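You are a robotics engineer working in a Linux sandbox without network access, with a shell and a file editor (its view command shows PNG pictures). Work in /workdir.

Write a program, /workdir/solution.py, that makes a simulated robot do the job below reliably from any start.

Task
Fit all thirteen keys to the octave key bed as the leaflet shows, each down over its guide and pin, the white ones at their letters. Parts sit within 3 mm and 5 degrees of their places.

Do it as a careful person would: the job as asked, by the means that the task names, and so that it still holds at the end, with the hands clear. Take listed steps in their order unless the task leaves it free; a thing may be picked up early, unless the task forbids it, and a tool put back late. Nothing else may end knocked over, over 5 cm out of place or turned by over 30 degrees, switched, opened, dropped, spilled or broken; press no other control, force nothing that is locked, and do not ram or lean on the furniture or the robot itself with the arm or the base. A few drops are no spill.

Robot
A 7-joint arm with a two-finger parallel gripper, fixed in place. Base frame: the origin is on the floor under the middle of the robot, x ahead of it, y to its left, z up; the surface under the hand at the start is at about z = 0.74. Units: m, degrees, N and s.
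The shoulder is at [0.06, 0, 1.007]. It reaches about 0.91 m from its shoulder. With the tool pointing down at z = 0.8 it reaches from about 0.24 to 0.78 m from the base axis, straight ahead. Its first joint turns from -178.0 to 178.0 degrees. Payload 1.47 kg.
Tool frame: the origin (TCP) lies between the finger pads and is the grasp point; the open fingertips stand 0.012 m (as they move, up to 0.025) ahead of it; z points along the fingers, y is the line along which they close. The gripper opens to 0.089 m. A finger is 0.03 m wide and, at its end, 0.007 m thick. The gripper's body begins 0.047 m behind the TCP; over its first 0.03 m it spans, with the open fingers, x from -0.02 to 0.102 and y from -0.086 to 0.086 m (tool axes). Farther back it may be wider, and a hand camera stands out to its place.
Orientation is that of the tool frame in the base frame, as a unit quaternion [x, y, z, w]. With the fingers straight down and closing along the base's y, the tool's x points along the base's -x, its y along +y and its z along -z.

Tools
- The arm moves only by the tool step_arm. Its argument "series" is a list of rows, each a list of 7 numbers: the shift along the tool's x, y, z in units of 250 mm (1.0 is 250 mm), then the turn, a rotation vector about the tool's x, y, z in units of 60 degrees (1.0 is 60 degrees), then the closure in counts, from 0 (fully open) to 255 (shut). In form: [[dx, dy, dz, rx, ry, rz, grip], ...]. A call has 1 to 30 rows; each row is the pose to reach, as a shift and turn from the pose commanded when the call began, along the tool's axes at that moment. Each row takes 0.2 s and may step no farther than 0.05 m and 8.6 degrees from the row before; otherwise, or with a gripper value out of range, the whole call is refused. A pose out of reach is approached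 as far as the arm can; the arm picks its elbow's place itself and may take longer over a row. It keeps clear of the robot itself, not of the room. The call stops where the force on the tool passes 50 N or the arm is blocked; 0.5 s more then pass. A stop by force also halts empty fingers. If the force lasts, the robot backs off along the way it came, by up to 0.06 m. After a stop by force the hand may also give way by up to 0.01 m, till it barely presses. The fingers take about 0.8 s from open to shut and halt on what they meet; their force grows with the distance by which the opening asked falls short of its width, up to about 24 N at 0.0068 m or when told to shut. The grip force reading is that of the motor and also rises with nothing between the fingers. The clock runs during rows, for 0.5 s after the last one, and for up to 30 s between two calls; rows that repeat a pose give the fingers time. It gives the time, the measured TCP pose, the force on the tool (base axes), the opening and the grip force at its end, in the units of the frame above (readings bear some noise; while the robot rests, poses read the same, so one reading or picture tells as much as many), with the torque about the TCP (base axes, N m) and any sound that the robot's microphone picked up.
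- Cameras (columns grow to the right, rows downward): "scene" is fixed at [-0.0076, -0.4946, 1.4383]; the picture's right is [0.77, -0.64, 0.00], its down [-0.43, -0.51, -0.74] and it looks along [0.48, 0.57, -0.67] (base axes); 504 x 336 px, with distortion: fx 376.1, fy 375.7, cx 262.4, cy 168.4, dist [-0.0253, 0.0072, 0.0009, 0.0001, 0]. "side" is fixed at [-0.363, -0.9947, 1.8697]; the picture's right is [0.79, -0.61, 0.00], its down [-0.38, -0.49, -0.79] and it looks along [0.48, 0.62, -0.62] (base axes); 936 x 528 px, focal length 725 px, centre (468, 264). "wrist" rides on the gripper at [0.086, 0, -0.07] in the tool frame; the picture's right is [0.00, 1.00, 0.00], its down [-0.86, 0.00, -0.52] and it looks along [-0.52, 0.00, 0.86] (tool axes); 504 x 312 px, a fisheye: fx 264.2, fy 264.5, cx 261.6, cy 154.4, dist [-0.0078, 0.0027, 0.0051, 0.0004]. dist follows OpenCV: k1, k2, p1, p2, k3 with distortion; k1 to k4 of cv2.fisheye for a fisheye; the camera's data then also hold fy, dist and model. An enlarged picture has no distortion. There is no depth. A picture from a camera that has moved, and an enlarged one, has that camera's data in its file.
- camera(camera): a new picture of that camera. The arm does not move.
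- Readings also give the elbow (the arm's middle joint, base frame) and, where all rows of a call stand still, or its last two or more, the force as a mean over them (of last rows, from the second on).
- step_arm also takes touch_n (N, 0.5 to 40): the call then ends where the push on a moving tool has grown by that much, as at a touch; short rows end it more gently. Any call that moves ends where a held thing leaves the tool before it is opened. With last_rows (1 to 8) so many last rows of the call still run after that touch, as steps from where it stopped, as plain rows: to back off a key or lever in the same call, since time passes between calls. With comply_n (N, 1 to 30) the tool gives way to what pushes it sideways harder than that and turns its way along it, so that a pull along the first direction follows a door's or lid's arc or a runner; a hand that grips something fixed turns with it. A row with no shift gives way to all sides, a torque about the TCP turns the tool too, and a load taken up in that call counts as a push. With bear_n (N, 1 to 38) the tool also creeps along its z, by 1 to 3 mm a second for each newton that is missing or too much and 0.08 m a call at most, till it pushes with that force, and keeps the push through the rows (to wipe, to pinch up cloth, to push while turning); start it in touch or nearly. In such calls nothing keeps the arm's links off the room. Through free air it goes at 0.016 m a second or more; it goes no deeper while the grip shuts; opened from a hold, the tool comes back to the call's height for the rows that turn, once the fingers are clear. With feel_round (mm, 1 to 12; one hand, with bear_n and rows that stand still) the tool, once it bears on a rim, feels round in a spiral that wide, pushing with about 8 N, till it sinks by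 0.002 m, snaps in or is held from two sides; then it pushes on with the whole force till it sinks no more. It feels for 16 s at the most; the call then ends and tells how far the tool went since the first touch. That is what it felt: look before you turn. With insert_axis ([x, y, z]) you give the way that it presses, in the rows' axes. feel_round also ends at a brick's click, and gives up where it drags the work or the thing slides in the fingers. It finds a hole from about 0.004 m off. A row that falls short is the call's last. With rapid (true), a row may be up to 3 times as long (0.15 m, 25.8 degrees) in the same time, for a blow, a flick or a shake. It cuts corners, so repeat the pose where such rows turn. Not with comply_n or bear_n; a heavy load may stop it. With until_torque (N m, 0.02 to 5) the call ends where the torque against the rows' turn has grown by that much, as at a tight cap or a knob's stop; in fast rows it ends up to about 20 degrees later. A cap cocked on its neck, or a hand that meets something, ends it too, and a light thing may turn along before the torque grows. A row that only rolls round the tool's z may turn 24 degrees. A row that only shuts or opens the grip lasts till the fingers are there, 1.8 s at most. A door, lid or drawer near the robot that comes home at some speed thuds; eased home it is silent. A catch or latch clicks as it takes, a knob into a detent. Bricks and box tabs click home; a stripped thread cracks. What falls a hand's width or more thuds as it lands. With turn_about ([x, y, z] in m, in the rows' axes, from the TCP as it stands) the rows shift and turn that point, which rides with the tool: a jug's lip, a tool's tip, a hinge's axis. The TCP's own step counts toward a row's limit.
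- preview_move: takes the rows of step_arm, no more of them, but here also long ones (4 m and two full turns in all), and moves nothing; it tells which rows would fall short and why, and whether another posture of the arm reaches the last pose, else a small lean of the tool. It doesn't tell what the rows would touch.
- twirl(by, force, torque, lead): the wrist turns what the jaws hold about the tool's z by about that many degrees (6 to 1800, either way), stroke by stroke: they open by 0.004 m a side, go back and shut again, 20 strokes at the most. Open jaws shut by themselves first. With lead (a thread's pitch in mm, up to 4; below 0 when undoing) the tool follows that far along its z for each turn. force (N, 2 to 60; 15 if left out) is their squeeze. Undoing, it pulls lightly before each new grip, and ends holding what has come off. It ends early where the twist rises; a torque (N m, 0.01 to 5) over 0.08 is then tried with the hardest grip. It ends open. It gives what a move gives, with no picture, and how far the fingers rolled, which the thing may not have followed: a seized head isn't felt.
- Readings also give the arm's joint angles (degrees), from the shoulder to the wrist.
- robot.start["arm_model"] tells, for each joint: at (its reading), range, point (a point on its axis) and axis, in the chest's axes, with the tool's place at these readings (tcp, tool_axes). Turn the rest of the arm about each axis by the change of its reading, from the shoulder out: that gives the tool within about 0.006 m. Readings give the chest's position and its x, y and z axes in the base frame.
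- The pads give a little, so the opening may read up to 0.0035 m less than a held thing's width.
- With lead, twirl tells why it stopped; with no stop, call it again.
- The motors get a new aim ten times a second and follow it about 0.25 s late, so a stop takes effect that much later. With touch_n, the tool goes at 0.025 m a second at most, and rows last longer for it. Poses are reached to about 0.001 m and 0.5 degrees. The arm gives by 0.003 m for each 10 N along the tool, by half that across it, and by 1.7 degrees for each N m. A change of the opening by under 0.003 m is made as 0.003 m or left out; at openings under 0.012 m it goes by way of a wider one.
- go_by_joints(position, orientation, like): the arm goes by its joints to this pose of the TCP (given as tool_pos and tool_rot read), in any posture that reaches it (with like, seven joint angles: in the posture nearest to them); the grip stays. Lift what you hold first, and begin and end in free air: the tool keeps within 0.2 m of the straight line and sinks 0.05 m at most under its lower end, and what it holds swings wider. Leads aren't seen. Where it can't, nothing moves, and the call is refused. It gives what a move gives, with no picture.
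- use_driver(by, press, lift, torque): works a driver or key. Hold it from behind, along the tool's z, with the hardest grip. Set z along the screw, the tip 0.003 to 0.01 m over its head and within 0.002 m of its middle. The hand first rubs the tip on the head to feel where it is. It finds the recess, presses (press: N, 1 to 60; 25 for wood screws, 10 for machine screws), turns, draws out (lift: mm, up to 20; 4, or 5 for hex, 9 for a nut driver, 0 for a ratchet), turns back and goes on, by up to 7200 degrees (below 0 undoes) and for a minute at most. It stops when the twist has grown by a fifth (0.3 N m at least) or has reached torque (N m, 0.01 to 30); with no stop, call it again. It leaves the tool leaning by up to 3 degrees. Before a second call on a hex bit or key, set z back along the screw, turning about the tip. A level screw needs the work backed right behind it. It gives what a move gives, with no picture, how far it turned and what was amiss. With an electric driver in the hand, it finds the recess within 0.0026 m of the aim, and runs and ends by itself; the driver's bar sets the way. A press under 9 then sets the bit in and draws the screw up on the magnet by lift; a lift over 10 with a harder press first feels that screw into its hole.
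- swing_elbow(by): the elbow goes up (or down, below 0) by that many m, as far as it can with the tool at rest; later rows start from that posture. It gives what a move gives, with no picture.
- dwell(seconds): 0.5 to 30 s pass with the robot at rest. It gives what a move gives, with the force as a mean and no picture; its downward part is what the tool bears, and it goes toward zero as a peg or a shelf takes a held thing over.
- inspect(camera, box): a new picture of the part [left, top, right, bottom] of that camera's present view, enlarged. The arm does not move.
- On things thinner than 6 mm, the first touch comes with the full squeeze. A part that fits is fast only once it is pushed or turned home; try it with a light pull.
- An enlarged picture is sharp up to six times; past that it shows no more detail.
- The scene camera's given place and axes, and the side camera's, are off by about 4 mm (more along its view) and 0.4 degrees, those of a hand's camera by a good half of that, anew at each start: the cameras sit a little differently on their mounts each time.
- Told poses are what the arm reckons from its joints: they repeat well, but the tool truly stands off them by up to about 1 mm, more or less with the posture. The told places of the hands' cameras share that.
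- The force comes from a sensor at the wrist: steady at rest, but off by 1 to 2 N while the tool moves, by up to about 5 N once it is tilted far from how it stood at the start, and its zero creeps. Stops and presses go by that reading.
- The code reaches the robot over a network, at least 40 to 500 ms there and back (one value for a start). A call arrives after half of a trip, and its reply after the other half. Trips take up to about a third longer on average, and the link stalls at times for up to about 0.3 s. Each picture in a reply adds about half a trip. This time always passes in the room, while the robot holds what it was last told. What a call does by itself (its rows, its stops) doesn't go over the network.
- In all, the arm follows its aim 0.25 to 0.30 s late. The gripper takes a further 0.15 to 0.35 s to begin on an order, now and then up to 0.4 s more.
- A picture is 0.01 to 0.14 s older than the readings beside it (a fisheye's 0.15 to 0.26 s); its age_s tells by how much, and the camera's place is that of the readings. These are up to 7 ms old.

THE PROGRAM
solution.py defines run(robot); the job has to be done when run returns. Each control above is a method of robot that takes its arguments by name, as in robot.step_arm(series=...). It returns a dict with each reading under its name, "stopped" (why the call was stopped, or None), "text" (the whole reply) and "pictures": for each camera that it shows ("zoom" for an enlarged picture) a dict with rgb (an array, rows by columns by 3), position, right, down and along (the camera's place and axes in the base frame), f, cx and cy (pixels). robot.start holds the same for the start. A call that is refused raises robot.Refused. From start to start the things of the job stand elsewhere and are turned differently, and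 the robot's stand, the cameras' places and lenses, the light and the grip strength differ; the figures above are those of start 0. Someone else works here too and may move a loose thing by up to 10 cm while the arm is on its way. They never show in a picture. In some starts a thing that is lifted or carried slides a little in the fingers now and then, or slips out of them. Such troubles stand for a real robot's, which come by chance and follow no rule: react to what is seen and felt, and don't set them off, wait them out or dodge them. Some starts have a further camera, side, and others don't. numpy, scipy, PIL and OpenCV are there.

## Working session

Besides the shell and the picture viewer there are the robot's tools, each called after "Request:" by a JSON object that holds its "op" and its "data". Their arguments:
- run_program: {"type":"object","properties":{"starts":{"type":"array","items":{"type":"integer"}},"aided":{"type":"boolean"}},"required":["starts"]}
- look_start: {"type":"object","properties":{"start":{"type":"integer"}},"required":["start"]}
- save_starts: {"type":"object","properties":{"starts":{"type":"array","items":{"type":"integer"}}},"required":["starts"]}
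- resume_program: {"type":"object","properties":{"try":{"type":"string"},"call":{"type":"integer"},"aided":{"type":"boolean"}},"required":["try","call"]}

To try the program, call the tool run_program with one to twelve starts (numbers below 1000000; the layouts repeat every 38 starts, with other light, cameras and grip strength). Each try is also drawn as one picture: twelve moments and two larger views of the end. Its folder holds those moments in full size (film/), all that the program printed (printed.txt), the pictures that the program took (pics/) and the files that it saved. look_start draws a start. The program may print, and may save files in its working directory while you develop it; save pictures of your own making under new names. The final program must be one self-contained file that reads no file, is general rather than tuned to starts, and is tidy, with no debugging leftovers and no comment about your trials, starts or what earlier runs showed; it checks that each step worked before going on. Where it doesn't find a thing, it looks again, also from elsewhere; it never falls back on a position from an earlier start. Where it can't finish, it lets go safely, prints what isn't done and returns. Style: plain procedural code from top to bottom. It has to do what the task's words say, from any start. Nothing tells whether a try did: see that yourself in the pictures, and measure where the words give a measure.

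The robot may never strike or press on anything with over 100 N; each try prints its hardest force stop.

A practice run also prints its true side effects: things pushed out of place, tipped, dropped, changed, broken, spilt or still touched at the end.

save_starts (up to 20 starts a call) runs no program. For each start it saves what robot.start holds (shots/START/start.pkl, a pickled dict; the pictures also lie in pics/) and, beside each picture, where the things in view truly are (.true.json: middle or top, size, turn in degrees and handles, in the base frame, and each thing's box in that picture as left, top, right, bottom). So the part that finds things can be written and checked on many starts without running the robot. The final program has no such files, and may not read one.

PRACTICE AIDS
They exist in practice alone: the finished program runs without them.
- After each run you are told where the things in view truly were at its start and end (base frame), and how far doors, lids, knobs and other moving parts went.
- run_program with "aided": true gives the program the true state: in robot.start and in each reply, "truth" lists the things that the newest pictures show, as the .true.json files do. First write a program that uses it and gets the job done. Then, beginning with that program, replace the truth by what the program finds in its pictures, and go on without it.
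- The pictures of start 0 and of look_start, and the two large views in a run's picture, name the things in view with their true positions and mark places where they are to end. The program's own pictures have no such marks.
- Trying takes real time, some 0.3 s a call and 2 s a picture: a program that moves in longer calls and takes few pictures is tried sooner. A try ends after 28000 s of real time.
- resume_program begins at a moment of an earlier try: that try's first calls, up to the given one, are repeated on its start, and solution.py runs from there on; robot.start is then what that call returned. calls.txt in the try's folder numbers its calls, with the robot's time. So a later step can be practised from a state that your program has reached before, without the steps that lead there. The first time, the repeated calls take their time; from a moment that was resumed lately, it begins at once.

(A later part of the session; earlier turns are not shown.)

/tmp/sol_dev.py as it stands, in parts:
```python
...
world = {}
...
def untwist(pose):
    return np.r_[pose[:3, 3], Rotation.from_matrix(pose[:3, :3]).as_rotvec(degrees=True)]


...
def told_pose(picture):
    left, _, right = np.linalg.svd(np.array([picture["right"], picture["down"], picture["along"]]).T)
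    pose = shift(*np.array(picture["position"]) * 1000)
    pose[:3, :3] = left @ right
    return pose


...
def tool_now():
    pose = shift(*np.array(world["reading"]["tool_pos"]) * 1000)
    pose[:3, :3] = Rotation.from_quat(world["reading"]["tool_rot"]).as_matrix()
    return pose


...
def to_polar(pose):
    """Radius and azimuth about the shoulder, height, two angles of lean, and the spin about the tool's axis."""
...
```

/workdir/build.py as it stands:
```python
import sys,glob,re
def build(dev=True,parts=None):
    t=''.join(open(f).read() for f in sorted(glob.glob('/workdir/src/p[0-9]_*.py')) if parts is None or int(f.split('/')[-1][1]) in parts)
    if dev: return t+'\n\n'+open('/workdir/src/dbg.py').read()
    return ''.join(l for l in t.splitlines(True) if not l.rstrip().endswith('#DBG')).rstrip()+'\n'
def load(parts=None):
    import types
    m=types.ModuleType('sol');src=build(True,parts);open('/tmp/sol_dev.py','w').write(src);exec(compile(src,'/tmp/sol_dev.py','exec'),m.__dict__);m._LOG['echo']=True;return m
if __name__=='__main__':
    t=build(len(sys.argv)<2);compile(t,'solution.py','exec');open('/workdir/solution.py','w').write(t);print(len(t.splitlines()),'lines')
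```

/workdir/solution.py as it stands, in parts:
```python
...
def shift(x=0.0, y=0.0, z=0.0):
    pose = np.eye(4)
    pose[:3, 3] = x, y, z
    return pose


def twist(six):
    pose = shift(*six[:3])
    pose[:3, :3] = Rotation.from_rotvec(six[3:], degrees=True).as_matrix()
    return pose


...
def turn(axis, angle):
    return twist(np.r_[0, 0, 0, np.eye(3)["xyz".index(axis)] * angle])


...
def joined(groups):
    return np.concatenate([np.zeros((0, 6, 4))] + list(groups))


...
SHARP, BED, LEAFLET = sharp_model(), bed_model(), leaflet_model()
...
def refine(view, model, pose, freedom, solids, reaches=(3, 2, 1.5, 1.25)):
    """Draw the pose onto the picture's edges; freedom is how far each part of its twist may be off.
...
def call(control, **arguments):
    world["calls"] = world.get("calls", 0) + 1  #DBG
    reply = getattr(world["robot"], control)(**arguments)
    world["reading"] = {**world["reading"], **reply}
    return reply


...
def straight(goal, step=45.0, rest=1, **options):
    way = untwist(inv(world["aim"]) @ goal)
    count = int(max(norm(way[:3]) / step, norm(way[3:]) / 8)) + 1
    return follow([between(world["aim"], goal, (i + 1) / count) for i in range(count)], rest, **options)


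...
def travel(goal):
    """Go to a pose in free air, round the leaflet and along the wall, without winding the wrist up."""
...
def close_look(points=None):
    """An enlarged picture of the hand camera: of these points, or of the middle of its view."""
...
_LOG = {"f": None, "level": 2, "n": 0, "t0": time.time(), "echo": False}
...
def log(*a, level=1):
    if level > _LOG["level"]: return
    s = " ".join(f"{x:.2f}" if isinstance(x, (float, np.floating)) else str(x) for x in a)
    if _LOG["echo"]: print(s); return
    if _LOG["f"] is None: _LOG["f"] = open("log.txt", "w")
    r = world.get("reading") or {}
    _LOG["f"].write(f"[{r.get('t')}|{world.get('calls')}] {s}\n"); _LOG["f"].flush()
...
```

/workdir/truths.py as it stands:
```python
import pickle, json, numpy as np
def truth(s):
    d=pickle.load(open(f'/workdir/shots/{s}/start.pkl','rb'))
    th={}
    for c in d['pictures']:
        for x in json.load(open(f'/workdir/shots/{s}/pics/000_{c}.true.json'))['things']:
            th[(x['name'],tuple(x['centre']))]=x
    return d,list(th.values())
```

View /workdir/tmp/m.png

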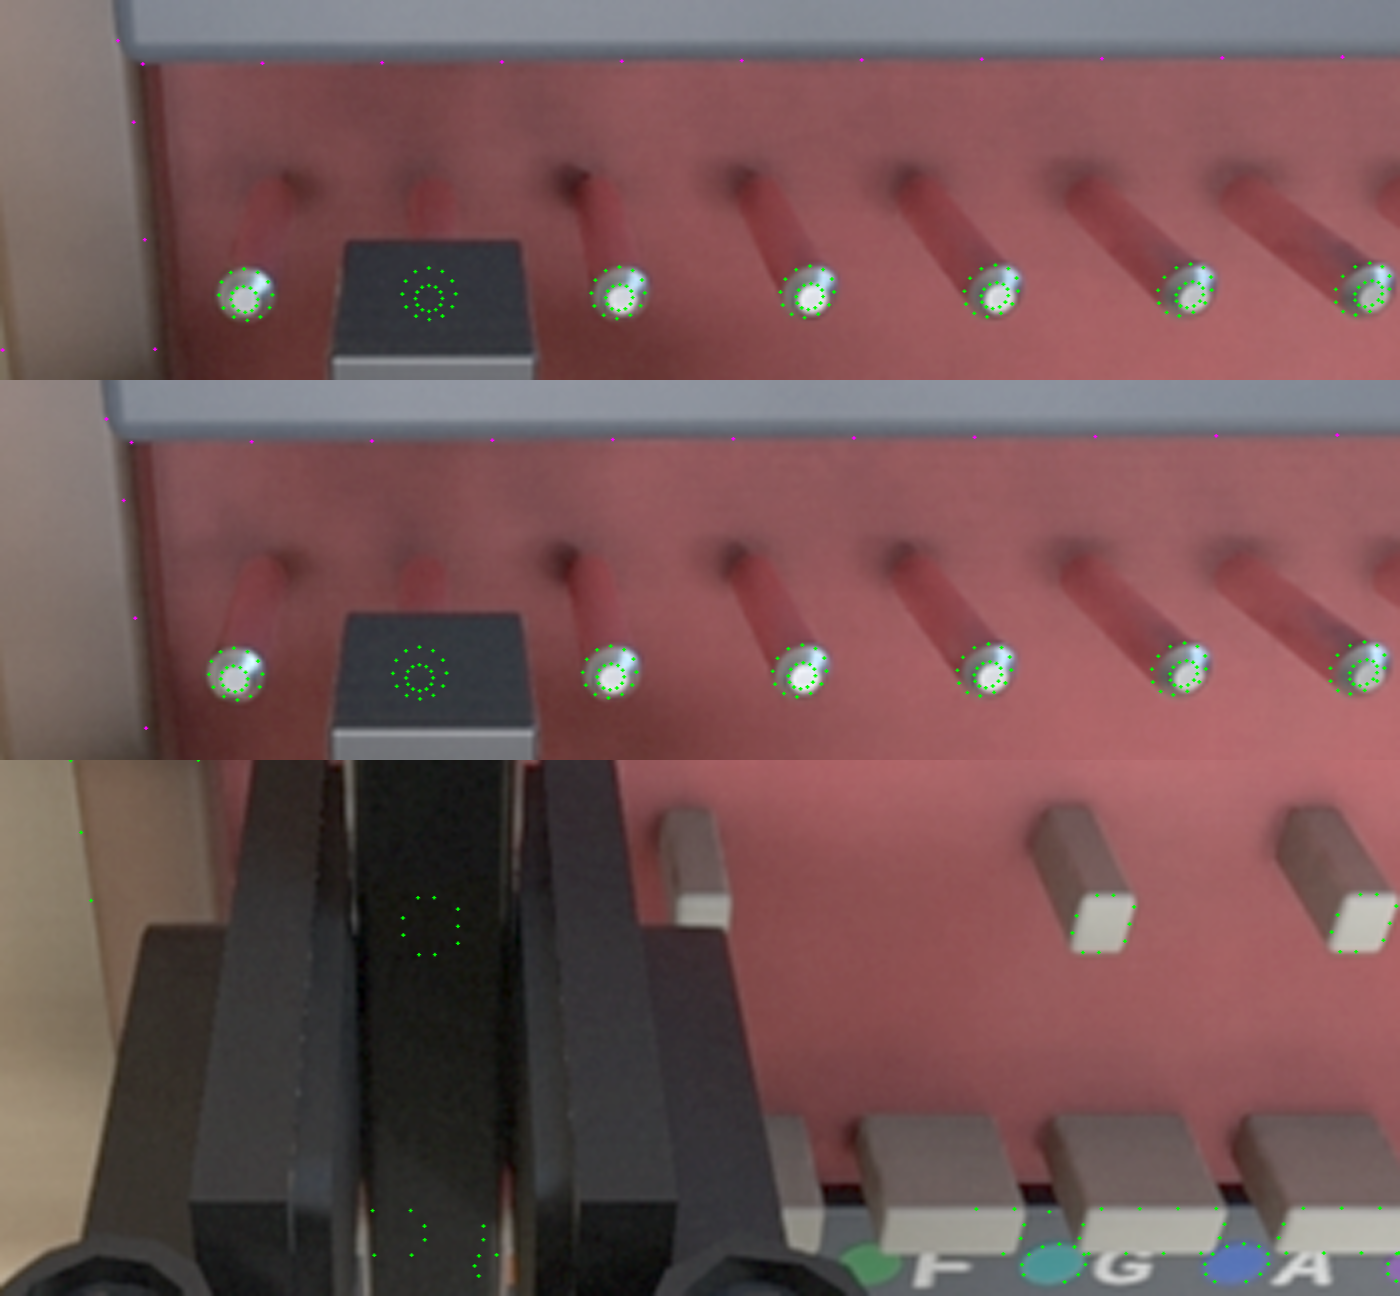

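```bash
cd /workdir && cat > /tmp/t4.py <<'E'
from replay import *
for f in sorted(glob.glob('runs/009_start5/dbg/*.pkl'))[:34]:
    slim,items,st=pickle.load(open(f,'rb'));world['reading']=st['reading']
    print(f[-18:],untwist(inv(tool_now())@slim['told']),st['reading']['t'],slim['lens'].get('age_s'),to_polar(tool_now()))
print(st['reading']['text'])
from truths import truth
for s in range(6):
    d=truth(s)[0];world['reading']=d;print(untwist(inv(tool_now())@told_pose(d['pictures']['wrist'])),d['tool_rot'])
E
python3 - < /tmp/t4.py
```

```text
t5/dbg/001_bed.pkl [ 85.71   0.32 -69.72 -24.56 -24.27  88.23] 8.7 0.259 [ 349.17    3.81 1053.3     0.37  -31.      0.47]
bg/002_leaflet.pkl [ 85.51 241.18 -69.28 -24.67 -24.83  87.61] 14.9 0.235 [ 381.24   16.79 1098.9   -10.03  -36.83  -15.09]
bg/003_leaflet.pkl [ 85.52   0.17 -69.77 -24.41 -24.35  87.74] 14.9 0.23 [ 381.24   16.79 1098.9   -10.03  -36.83  -15.09]
/dbg/004_calib.pkl [ 85.86   0.05 -69.26 -24.5  -24.46  87.73] 18.8 0.256 [328.58  14.65 905.9  -34.61 -38.64 -41.79]
/dbg/005_calib.pkl [ 85.5   -0.8  -69.85 -24.44 -24.42  87.64] 23.2 0.237 [441.44   0.77 957.1   -4.84  -1.67 -73.01]
/dbg/006_calib.pkl [ 85.93  -0.16 -69.51 -24.38 -24.36  87.66] 26.9 0.243 [355.76  -3.74 934.6   10.29 -32.32 -28.93]
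/dbg/007_calib.pkl [ 85.68   0.51 -70.04 -24.27 -24.4   87.79] 30.5 0.243 [454.06   2.84 957.3    0.    -5.04   0.26]
/dbg/008_calib.pkl [ 85.53  -0.03 -69.72 -24.41 -24.47  87.77] 34.0 0.229 [355.43   9.46 934.2  -10.42 -32.53  28.63]
/dbg/009_calib.pkl [ 85.59   0.09 -69.86 -24.32 -24.46  87.65] 37.9 0.239 [441.75   4.95 957.5    4.58  -1.48  72.78]
/dbg/010_calib.pkl [ 85.39   0.18 -70.03 -24.52 -24.34  87.62] 41.2 0.231 [459.61  -7.58 939.1   32.86  11.82 110.09]
5/dbg/011_keys.pkl [ 85.67   0.13 -69.54 -24.44 -24.4   87.73] 46.7 0.247 [ 317.13  -42.96 1033.4    22.05  -21.93   45.22]
5/dbg/012_keys.pkl [ 85.34   0.21 -69.9  -24.38 -24.41  87.72] 50.4 0.254 [ 547.38  -23.31 1032.5    13.32  -27.71   25.45]
5/dbg/013_keys.pkl [ 85.79   0.56 -69.32 -24.39 -24.38  87.69] 55.0 0.231 [ 552.25   28.46 1033.4   -13.74  -27.63  -26.56]
5/dbg/014_keys.pkl [ 85.64  -0.52 -69.65 -24.42 -24.37  87.71] 58.7 0.245 [ 324.98   48.37 1032.7   -22.46  -21.36  -46.23]
5/dbg/015_keys.pkl [ 85.52  -0.37 -69.64 -24.51 -24.41  87.77] 61.8 0.247 [ 183.3    28.62 1023.9   -26.    -22.16  -22.26]
5/dbg/016_keys.pkl [ 85.32  -0.14 -69.45 -24.41 -24.46  87.65] 66.6 0.255 [ 688.45   24.47 1033.5     3.79  -30.97    7.35]
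5/dbg/017_keys.pkl [ 85.75   0.03 -69.8  -24.39 -24.39  87.76] 71.7 0.247 [ 689.44  -23.28 1032.7    13.08  -27.94   25.18]
5/dbg/018_keys.pkl [ 85.8   -0.02 -69.78 -24.46 -24.31  87.71] 75.5 0.243 [ 479.85  -40.48 1033.5    20.96  -22.83   42.5 ]
bg/019_confirm.pkl [ 86.2   -0.26 -69.5  -24.45 -24.44  87.64] 78.9 0.242 [356.42 -34.37 862.7    0.09   0.06  34.02]
5/dbg/020_seat.pkl [ 86.06  -0.41 -69.7  -24.41 -24.4   87.63] 92.2 0.235 [451.72  12.15 837.     0.11  -0.02 -10.21]
5/dbg/021_seat.pkl [ 85.87  -0.25 -69.76 -24.38 -24.41  87.61] 99.7 0.248 [454.63  12.18 839.5    0.29   1.46 -10.23]
5/dbg/022_seat.pkl [ 85.98  -0.15 -69.73 -24.35 -24.38  87.64] 108.5 0.226 [454.12  12.18 839.6    0.22   1.12 -10.23]
5/dbg/023_seat.pkl [ 85.97  -0.02 -69.56 -24.38 -24.44  87.64] 122.0 0.243 [453.82  12.12 839.     0.29   1.46 -10.29]
5/dbg/024_seat.pkl [ 85.83  -0.35 -69.75 -24.46 -24.37  87.78] 129.6 0.229 [454.64  12.06 840.5    0.71   1.85 -10.11]
dbg/025_laying.pkl [ 85.75   0.39 -69.67 -24.39 -24.45  87.71] 132.7 0.228 [364.06 -22.11 852.1   -0.15   1.96  -0.04]
bg/026_confirm.pkl [ 86.17  -0.06 -69.53 -24.43 -24.49  87.7 ] 141.9 0.227 [360.97 -22.29 862.5    0.02  -0.11   0.14]
5/dbg/027_keys.pkl [ 85.79  -0.14 -69.66 -24.36 -24.3   87.73] 145.3 0.229 [ 290.1   -29.22 1033.3    15.93  -26.42   31.24]
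5/dbg/028_keys.pkl [ 85.52  -0.37 -69.59 -24.36 -24.29  87.59] 147.9 0.231 [ 317.46  -43.05 1033.9    21.76  -21.87   44.95]
bg/029_confirm.pkl [ 85.72   0.32 -69.83 -24.28 -24.51  87.64] 152.1 0.254 [651.69 -27.78 862.2   -0.14   0.08   2.12]
5/dbg/030_seat.pkl [ 85.98  -0.04 -69.84 -24.38 -24.44  87.76] 165.7 0.234 [451.58  12.07 836.7    0.16   0.2  -10.  ]
5/dbg/031_seat.pkl [ 85.9    0.23 -69.71 -24.32 -24.45  87.68] 183.5 0.255 [454.47  12.14 839.8    0.33   1.69 -10.08]
5/dbg/032_seat.pkl [ 85.91   0.03 -69.61 -24.35 -24.41  87.66] 192.3 0.233 [454.89  12.03 840.3    0.33   1.69  -9.97]
5/dbg/033_seat.pkl [ 85.53   0.06 -69.85 -24.31 -24.37  87.72] 203.7 0.233 [455.41  12.16 839.9    0.26   1.93 -10.09]
5/dbg/034_seat.pkl [ 86.19  -0.07 -69.91 -24.4  -24.46  87.76] 212.4 0.231 [454.18  12.03 839.4    0.44   1.66 -10.09]
1.67 times; it has an f, cx and cy of its own
[ 85.9    0.3  -69.7  -24.34 -24.45  87.59] [0.0, 1.0, 0.0, 0.0]
[ 85.5    0.03 -69.5  -24.46 -24.47  87.52] [-0.001, 1.0, -0.001, 0.0]
[ 85.76   0.26 -69.87 -24.29 -24.34  87.57] [0.0, 1.0, -0.001, 0.001]
[ 86.1    0.21 -69.8  -24.25 -24.47  87.7 ] [0.001, 1.0, 0.002, 0.0]
[ 85.6   -0.3  -69.9  -24.41 -24.26  87.59] [0.0, 1.0, 0.0, 0.0]
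[ 85.1    0.13 -69.5  -24.37 -24.42  87.67] [0.001, 1.0, 0.0, 0.0]
```

```bash
cd /workdir && cat > exp.py <<'E'
import sys,glob
from build import build
open('solution.py','w').write(build()+'\n\n'+'''
def begin(robot):
    start = robot.start
    world.update(robot=robot, reading=start, lens=start["pictures"]["wrist"], closure=0, eye=np.eye(4), doubt=5.0,
                 table=740.0, bed=None, leaflet=None, wall=None, loose=[], fitted=[], held=None, lost=None,
                 ground=[], round=0)
    world["aim"] = tool_now()
    world["mount"] = inv(tool_now()) @ told_pose(world["lens"])
'''+open(sys.argv[1]).read())
E
cat > /tmp/e1.py <<'E'
def run(robot):
    begin(robot);_LOG['level']=1
    world['eye']=twist([0.72,-2.19,-5.03,-0.07,0,0.07]);world['bed']=twist([498.47,21.71,739.73,-0.09,0.04,-87.98]);world['doubt']=.5
    world['mount']=twist([85.7,0,-69.7,-24.4,-24.4,87.7])
    G=world['bed']@shift(0,5,97)@turn('z',90)@turn('x',180)
    travel(shift(z=20)@G)
    rng=np.random.default_rng(0)
    def meas(tag,goal):
        v=close_look()
        p,s,c=refine(v,BED,world['bed'],(2,2,2,.5,.5,.5),joined([]),(3,2,1.5,1.25))
        true=world['bed']@inv(p)@v['tool']
        log(tag,'cam',untwist(inv(goal)@v['tool']),'seen',untwist(inv(goal)@true),v['lens']['age_s'])
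    def rd(tag,goal): log(tag,'tool',untwist(inv(goal)@tool_now()),world['reading']['joint angles'])
    for i in range(7):
        goal=G@twist(np.r_[rng.normal(size=2)*(i%2)*.8,(-5,0,0,0,0,5,5)[i],0,0,0])
        straight(goal,rest=1);log('--- move')
        rd('a',goal);meas('a',goal)
        for d in (.5,1,3):
            call('dwell',seconds=d);rd(f'{d}',goal)
            if d!=1: meas(f'{d}',goal)
    r=robot.camera(camera='wrist');print(r.keys(),r['text'])
    r=robot.inspect(camera='wrist',box=[100,100,200,200]);print(r.keys(),r['text'])
E
python3 exp.py /tmp/e1.py
```

```text
(no output)
```

Request:
{"op": "run_program", "data": {"starts": [5], "aided": true}}

```text
start 5: the program ran to its end; ended at 75 s after 52 calls; force stops 0; side effects: none; picture: runs/010_start5/film.png
truly, at the start (base frame, m): octave key bed middle [0.498, 0.022, 0.762], turned -88.0 degrees; low c note key middle [0.308, -0.1, 0.75], turned 180.0 degrees; d note key middle [0.322, 0.071, 0.75], turned -173.0 degrees; e note key middle [0.557, -0.132, 0.75], turned -100.0 degrees; f note key middle [0.371, -0.246, 0.75], turned -95.0 degrees; g note key middle [0.491, 0.213, 0.75], turned -91.0 degrees; a note key middle [0.565, -0.236, 0.75], turned -83.0 degrees; b note key middle [0.428, 0.342, 0.75], turned -92.0 degrees; high c note key middle [0.637, 0.305, 0.75], turned -86.0 degrees; sharp key middle [0.549, 0.26, 0.755], turned -95.0 degrees; sharp key middle [0.345, 0.277, 0.755], turned 127.0 degrees; sharp key middle [0.578, -0.189, 0.755], turned -95.0 degrees; sharp key middle [0.64, -0.306, 0.755], turned -116.0 degrees; sharp key middle [0.359, -0.201, 0.755], turned -90.0 degrees; key module leaflet middle [0.812, 0.014, 0.873], turned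 -81.0 degrees
truly, at the end (base frame, m): octave key bed middle [0.498, 0.022, 0.762], turned -88.0 degrees; low c note key middle [0.308, -0.1, 0.75], turned 180.0 degrees; d note key middle [0.322, 0.071, 0.75], turned -173.0 degrees; e note key middle [0.557, -0.132, 0.75], turned -100.0 degrees; f note key middle [0.371, -0.246, 0.75], turned -95.0 degrees; g note key middle [0.491, 0.213, 0.75], turned -91.0 degrees; a note key middle [0.565, -0.236, 0.75], turned -83.0 degrees; b note key middle [0.428, 0.342, 0.75], turned -92.0 degrees; high c note key middle [0.637, 0.305, 0.75], turned -86.0 degrees; sharp key middle [0.549, 0.26, 0.755], turned -95.0 degrees; sharp key middle [0.345, 0.277, 0.755], turned 127.0 degrees; sharp key middle [0.578, -0.189, 0.755], turned -95.0 degrees; sharp key middle [0.64, -0.306, 0.755], turned -116.0 degrees; sharp key middle [0.359, -0.201, 0.755], turned -90.0 degrees; key module leaflet middle [0.812, 0.014, 0.873], turned -81.0 degrees
dict_keys(['stopped', 'text', 'taken', 'truth', 'pictures']) taken
dict_keys(['stopped', 'text', '3.99 times; it has an f, cx and cy of its own', 'truth', 'pictures']) 3.99 times; it has an f, cx and cy of its own
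```

```bash
cd /workdir && cut -c1-150 $(ls -d runs/*|tail -1)/log.txt
```

```text
[0.0|None] travel [444.15   2.83 856.72  -0.03   0.08  -0.81] 2 24
[5.9|1]   miss [-0.1  -0.06  0.42 -0.08 -0.26 -0.04] [75.5, 16.0, -74.2, 130.6, 21.0, 47.3, -14.8]
[7.1|2] --- move
[7.1|2] a tool [ 0.2  -0.45  0.22  0.03  0.2  -0.16] [72.1, 17.6, -70.3, 131.6, 23.9, 44.7, -17.0]
[7.1|3] a cam [ 0.02 -0.1   0.24  0.1   0.23 -0.15] seen [ 0.74  0.15  0.45  0.07 -0.08 -0.1 ] 0.25
[9.1|4] 0.5 tool [-0.11 -0.06  0.22  0.03  0.2  -0.16] [72.1, 17.6, -70.4, 131.6, 23.9, 44.7, -17.0]
[9.1|5] 0.5 cam [ 0.01 -0.11  0.23  0.1   0.22 -0.14] seen [ 0.61  0.21  0.42  0.08 -0.07 -0.09] 0.25
[11.3|6] 1 tool [-0.01 -0.15  0.22  0.03  0.2  -0.16] [72.1, 17.6, -70.4, 131.6, 23.9, 44.7, -17.0]
[15.2|7] 3 tool [-0.11 -0.16  0.22  0.03  0.2  -0.16] [72.1, 17.6, -70.4, 131.6, 23.9, 44.7, -17.0]
[15.2|8] 3 cam [ 0.01 -0.11  0.22  0.1   0.22 -0.14] seen [ 0.59  0.2   0.41  0.08 -0.06 -0.09] 0.23
[16.9|9] --- move
[16.9|9] a tool [-0.32  0.07  0.22  0.03  0.2  -0.16] [70.9, 18.3, -69.0, 131.7, 24.9, 44.2, -17.7]
[16.9|10] a cam [-0.01  0.03  0.21  0.08  0.21 -0.13] seen [ 0.1   0.2   0.25  0.05 -0.   -0.09] 0.25
[18.7|11] 0.5 tool [-0.32 -0.03  0.12  0.03  0.2  -0.16] [70.9, 18.3, -69.1, 131.7, 24.9, 44.2, -17.7]
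[18.7|12] 0.5 cam [-0.    0.04  0.22  0.08  0.22 -0.14] seen [ 0.16  0.11  0.19  0.04  0.01 -0.1 ] 0.23
[21.0|13] 1 tool [-0.32 -0.03  0.12  0.03  0.2  -0.16] [70.9, 18.3, -69.1, 131.7, 24.9, 44.2, -17.7]
[24.8|14] 3 tool [-0.32 -0.03  0.12  0.03  0.2  -0.16] [70.9, 18.3, -69.0, 131.7, 24.9, 44.2, -17.7]
[24.8|15] 3 cam [-0.    0.03  0.22  0.09  0.22 -0.14] seen [ 0.17  0.11  0.17  0.05  0.01 -0.09] 0.25
[26.5|16] --- move
[26.5|16] a tool [ 0.19  0.05  0.12  0.03  0.2  -0.16] [70.9, 18.3, -69.1, 131.7, 24.9, 44.2, -17.7]
[26.5|17] a cam [ 0.51  0.12  0.22  0.09  0.22 -0.14] seen [ 0.69  0.22  0.23  0.07 -0.01 -0.09] 0.23
[28.4|18] 0.5 tool [ 0.19  0.05  0.12  0.03  0.2  -0.16] [70.9, 18.3, -69.1, 131.7, 24.9, 44.2, -17.7]
[28.4|19] 0.5 cam [ 0.51  0.12  0.22  0.08  0.22 -0.14] seen [ 0.7   0.21  0.23  0.05 -0.01 -0.09] 0.26
[30.6|20] 1 tool [ 0.19  0.05  0.12  0.03  0.2  -0.16] [70.9, 18.3, -69.1, 131.7, 24.9, 44.2, -17.7]
[34.4|21] 3 tool [ 0.19  0.05  0.12  0.03  0.2  -0.16] [70.9, 18.3, -69.1, 131.7, 24.9, 44.2, -17.7]
[34.4|22] 3 cam [ 0.51  0.13  0.22  0.08  0.22 -0.14] seen [ 0.7   0.23  0.22  0.07 -0.01 -0.09] 0.25
[36.1|23] --- move
[36.1|23] a tool [ 0.04 -0.38  0.02  0.03  0.2  -0.16] [70.6, 18.5, -68.8, 131.5, 25.0, 44.3, -17.8]
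[36.1|24] a cam [ 0.13 -0.34  0.09  0.1   0.2  -0.13] seen [ 0.53 -0.05  0.24  0.08 -0.01 -0.1 ] 0.25
[37.9|25] 0.5 tool [-0.06 -0.38  0.12  0.03  0.2  -0.16] [70.6, 18.5, -68.8, 131.5, 25.0, 44.3, -17.8]
[37.9|26] 0.5 cam [ 0.13 -0.34  0.09  0.1   0.2  -0.13] seen [ 0.54 -0.06  0.24  0.09 -0.02 -0.1 ] 0.26
[40.2|27] 1 tool [-0.06 -0.38  0.12  0.03  0.2  -0.16] [70.6, 18.5, -68.8, 131.5, 25.0, 44.3, -17.8]
[44.1|28] 3 tool [-0.06 -0.38  0.12  0.03  0.2  -0.16] [70.6, 18.5, -68.8, 131.5, 25.0, 44.3, -17.8]
[44.1|29] 3 cam [ 0.13 -0.35  0.09  0.1   0.2  -0.13] seen [ 0.5  -0.09  0.18  0.06  0.02 -0.1 ] 0.24
[45.8|30] --- move
[45.8|30] a tool [ 0.09  0.25  0.22  0.03  0.2  -0.16] [70.9, 18.3, -69.0, 131.7, 24.9, 44.2, -17.6]
[45.8|31] a cam [ 0.4   0.11  0.11  0.1   0.21 -0.15] seen [ 0.68  0.18  0.23  0.07 -0.01 -0.09] 0.23
[47.6|32] 0.5 tool [ 0.09  0.25  0.22  0.03  0.2  -0.16] [70.9, 18.3, -69.0, 131.7, 24.9, 44.2, -17.6]
[47.6|33] 0.5 cam [ 0.4   0.11  0.11  0.1   0.21 -0.15] seen [ 0.69  0.18  0.23  0.07 -0.01 -0.09] 0.23
[49.9|34] 1 tool [ 0.09  0.25  0.22  0.03  0.2  -0.16] [70.9, 18.3, -69.0, 131.7, 24.9, 44.2, -17.6]
[53.7|35] 3 tool [ 0.09  0.25  0.22  0.03  0.2  -0.16] [70.9, 18.3, -69.0, 131.7, 24.9, 44.2, -17.6]
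[53.7|36] 3 cam [ 0.4   0.11  0.11  0.1   0.21 -0.15] seen [ 0.67  0.18  0.15  0.07  0.03 -0.1 ] 0.24
[55.4|37] --- move
[55.4|37] a tool [-0.19 -0.32 -0.08  0.03  0.2  -0.16] [70.1, 18.8, -68.0, 132.0, 25.7, 43.5, -18.2]
[55.4|38] a cam [ 0.31 -0.77 -0.02  0.1   0.19 -0.13] seen [ 0.34 -0.44  0.04  0.03  0.04 -0.11] 0.23
[57.1|39] 0.5 tool [-0.09 -0.31 -0.18  0.03  0.2  -0.16] [70.1, 18.8, -68.0, 132.0, 25.7, 43.5, -18.2]
[57.1|40] 0.5 cam [ 0.31 -0.77 -0.02  0.1   0.19 -0.13] seen [ 0.39 -0.41 -0.03  0.04  0.05 -0.12] 0.23
[59.6|41] 1 tool [-0.09 -0.31 -0.18  0.03  0.2  -0.16] [70.1, 18.8, -68.0, 132.0, 25.7, 43.5, -18.2]
[63.4|42] 3 tool [-0.09 -0.31 -0.18  0.03  0.2  -0.16] [70.1, 18.8, -68.0, 132.0, 25.7, 43.5, -18.2]
[63.4|43] 3 cam [ 0.31 -0.77 -0.02  0.1   0.19 -0.13] seen [ 0.37 -0.41 -0.07  0.06  0.07 -0.12] 0.23
[65.2|44] --- move
[65.2|44] a tool [ 0.29  0.25  0.02  0.03  0.2  -0.16] [69.8, 19.0, -67.7, 131.8, 25.9, 43.6, -18.3]
[65.2|45] a cam [ 0.49 -0.08 -0.03  0.08  0.19 -0.14] seen [ 0.82  0.15  0.02  0.04  0.02 -0.11] 0.23
[67.0|46] 0.5 tool [ 0.29  0.25  0.02  0.03  0.2  -0.16] [69.8, 19.0, -67.7, 131.8, 25.9, 43.6, -18.3]
[67.0|47] 0.5 cam [ 0.49 -0.09 -0.02  0.09  0.19 -0.14] seen [ 0.82  0.12  0.03  0.03  0.01 -0.1 ] 0.26
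[69.3|48] 1 tool [ 0.29  0.25  0.02  0.03  0.2  -0.16] [69.8, 19.0, -67.7, 131.8, 25.9, 43.6, -18.3]
[73.2|49] 3 tool [ 0.29  0.25  0.02  0.03  0.2  -0.16] [69.8, 19.0, -67.7, 131.8, 25.9, 43.6, -18.3]
[73.2|50] 3 cam [ 0.49 -0.09 -0.02  0.09  0.19 -0.14] seen [ 0.81  0.13  0.04  0.04  0.01 -0.1 ] 0.25
```

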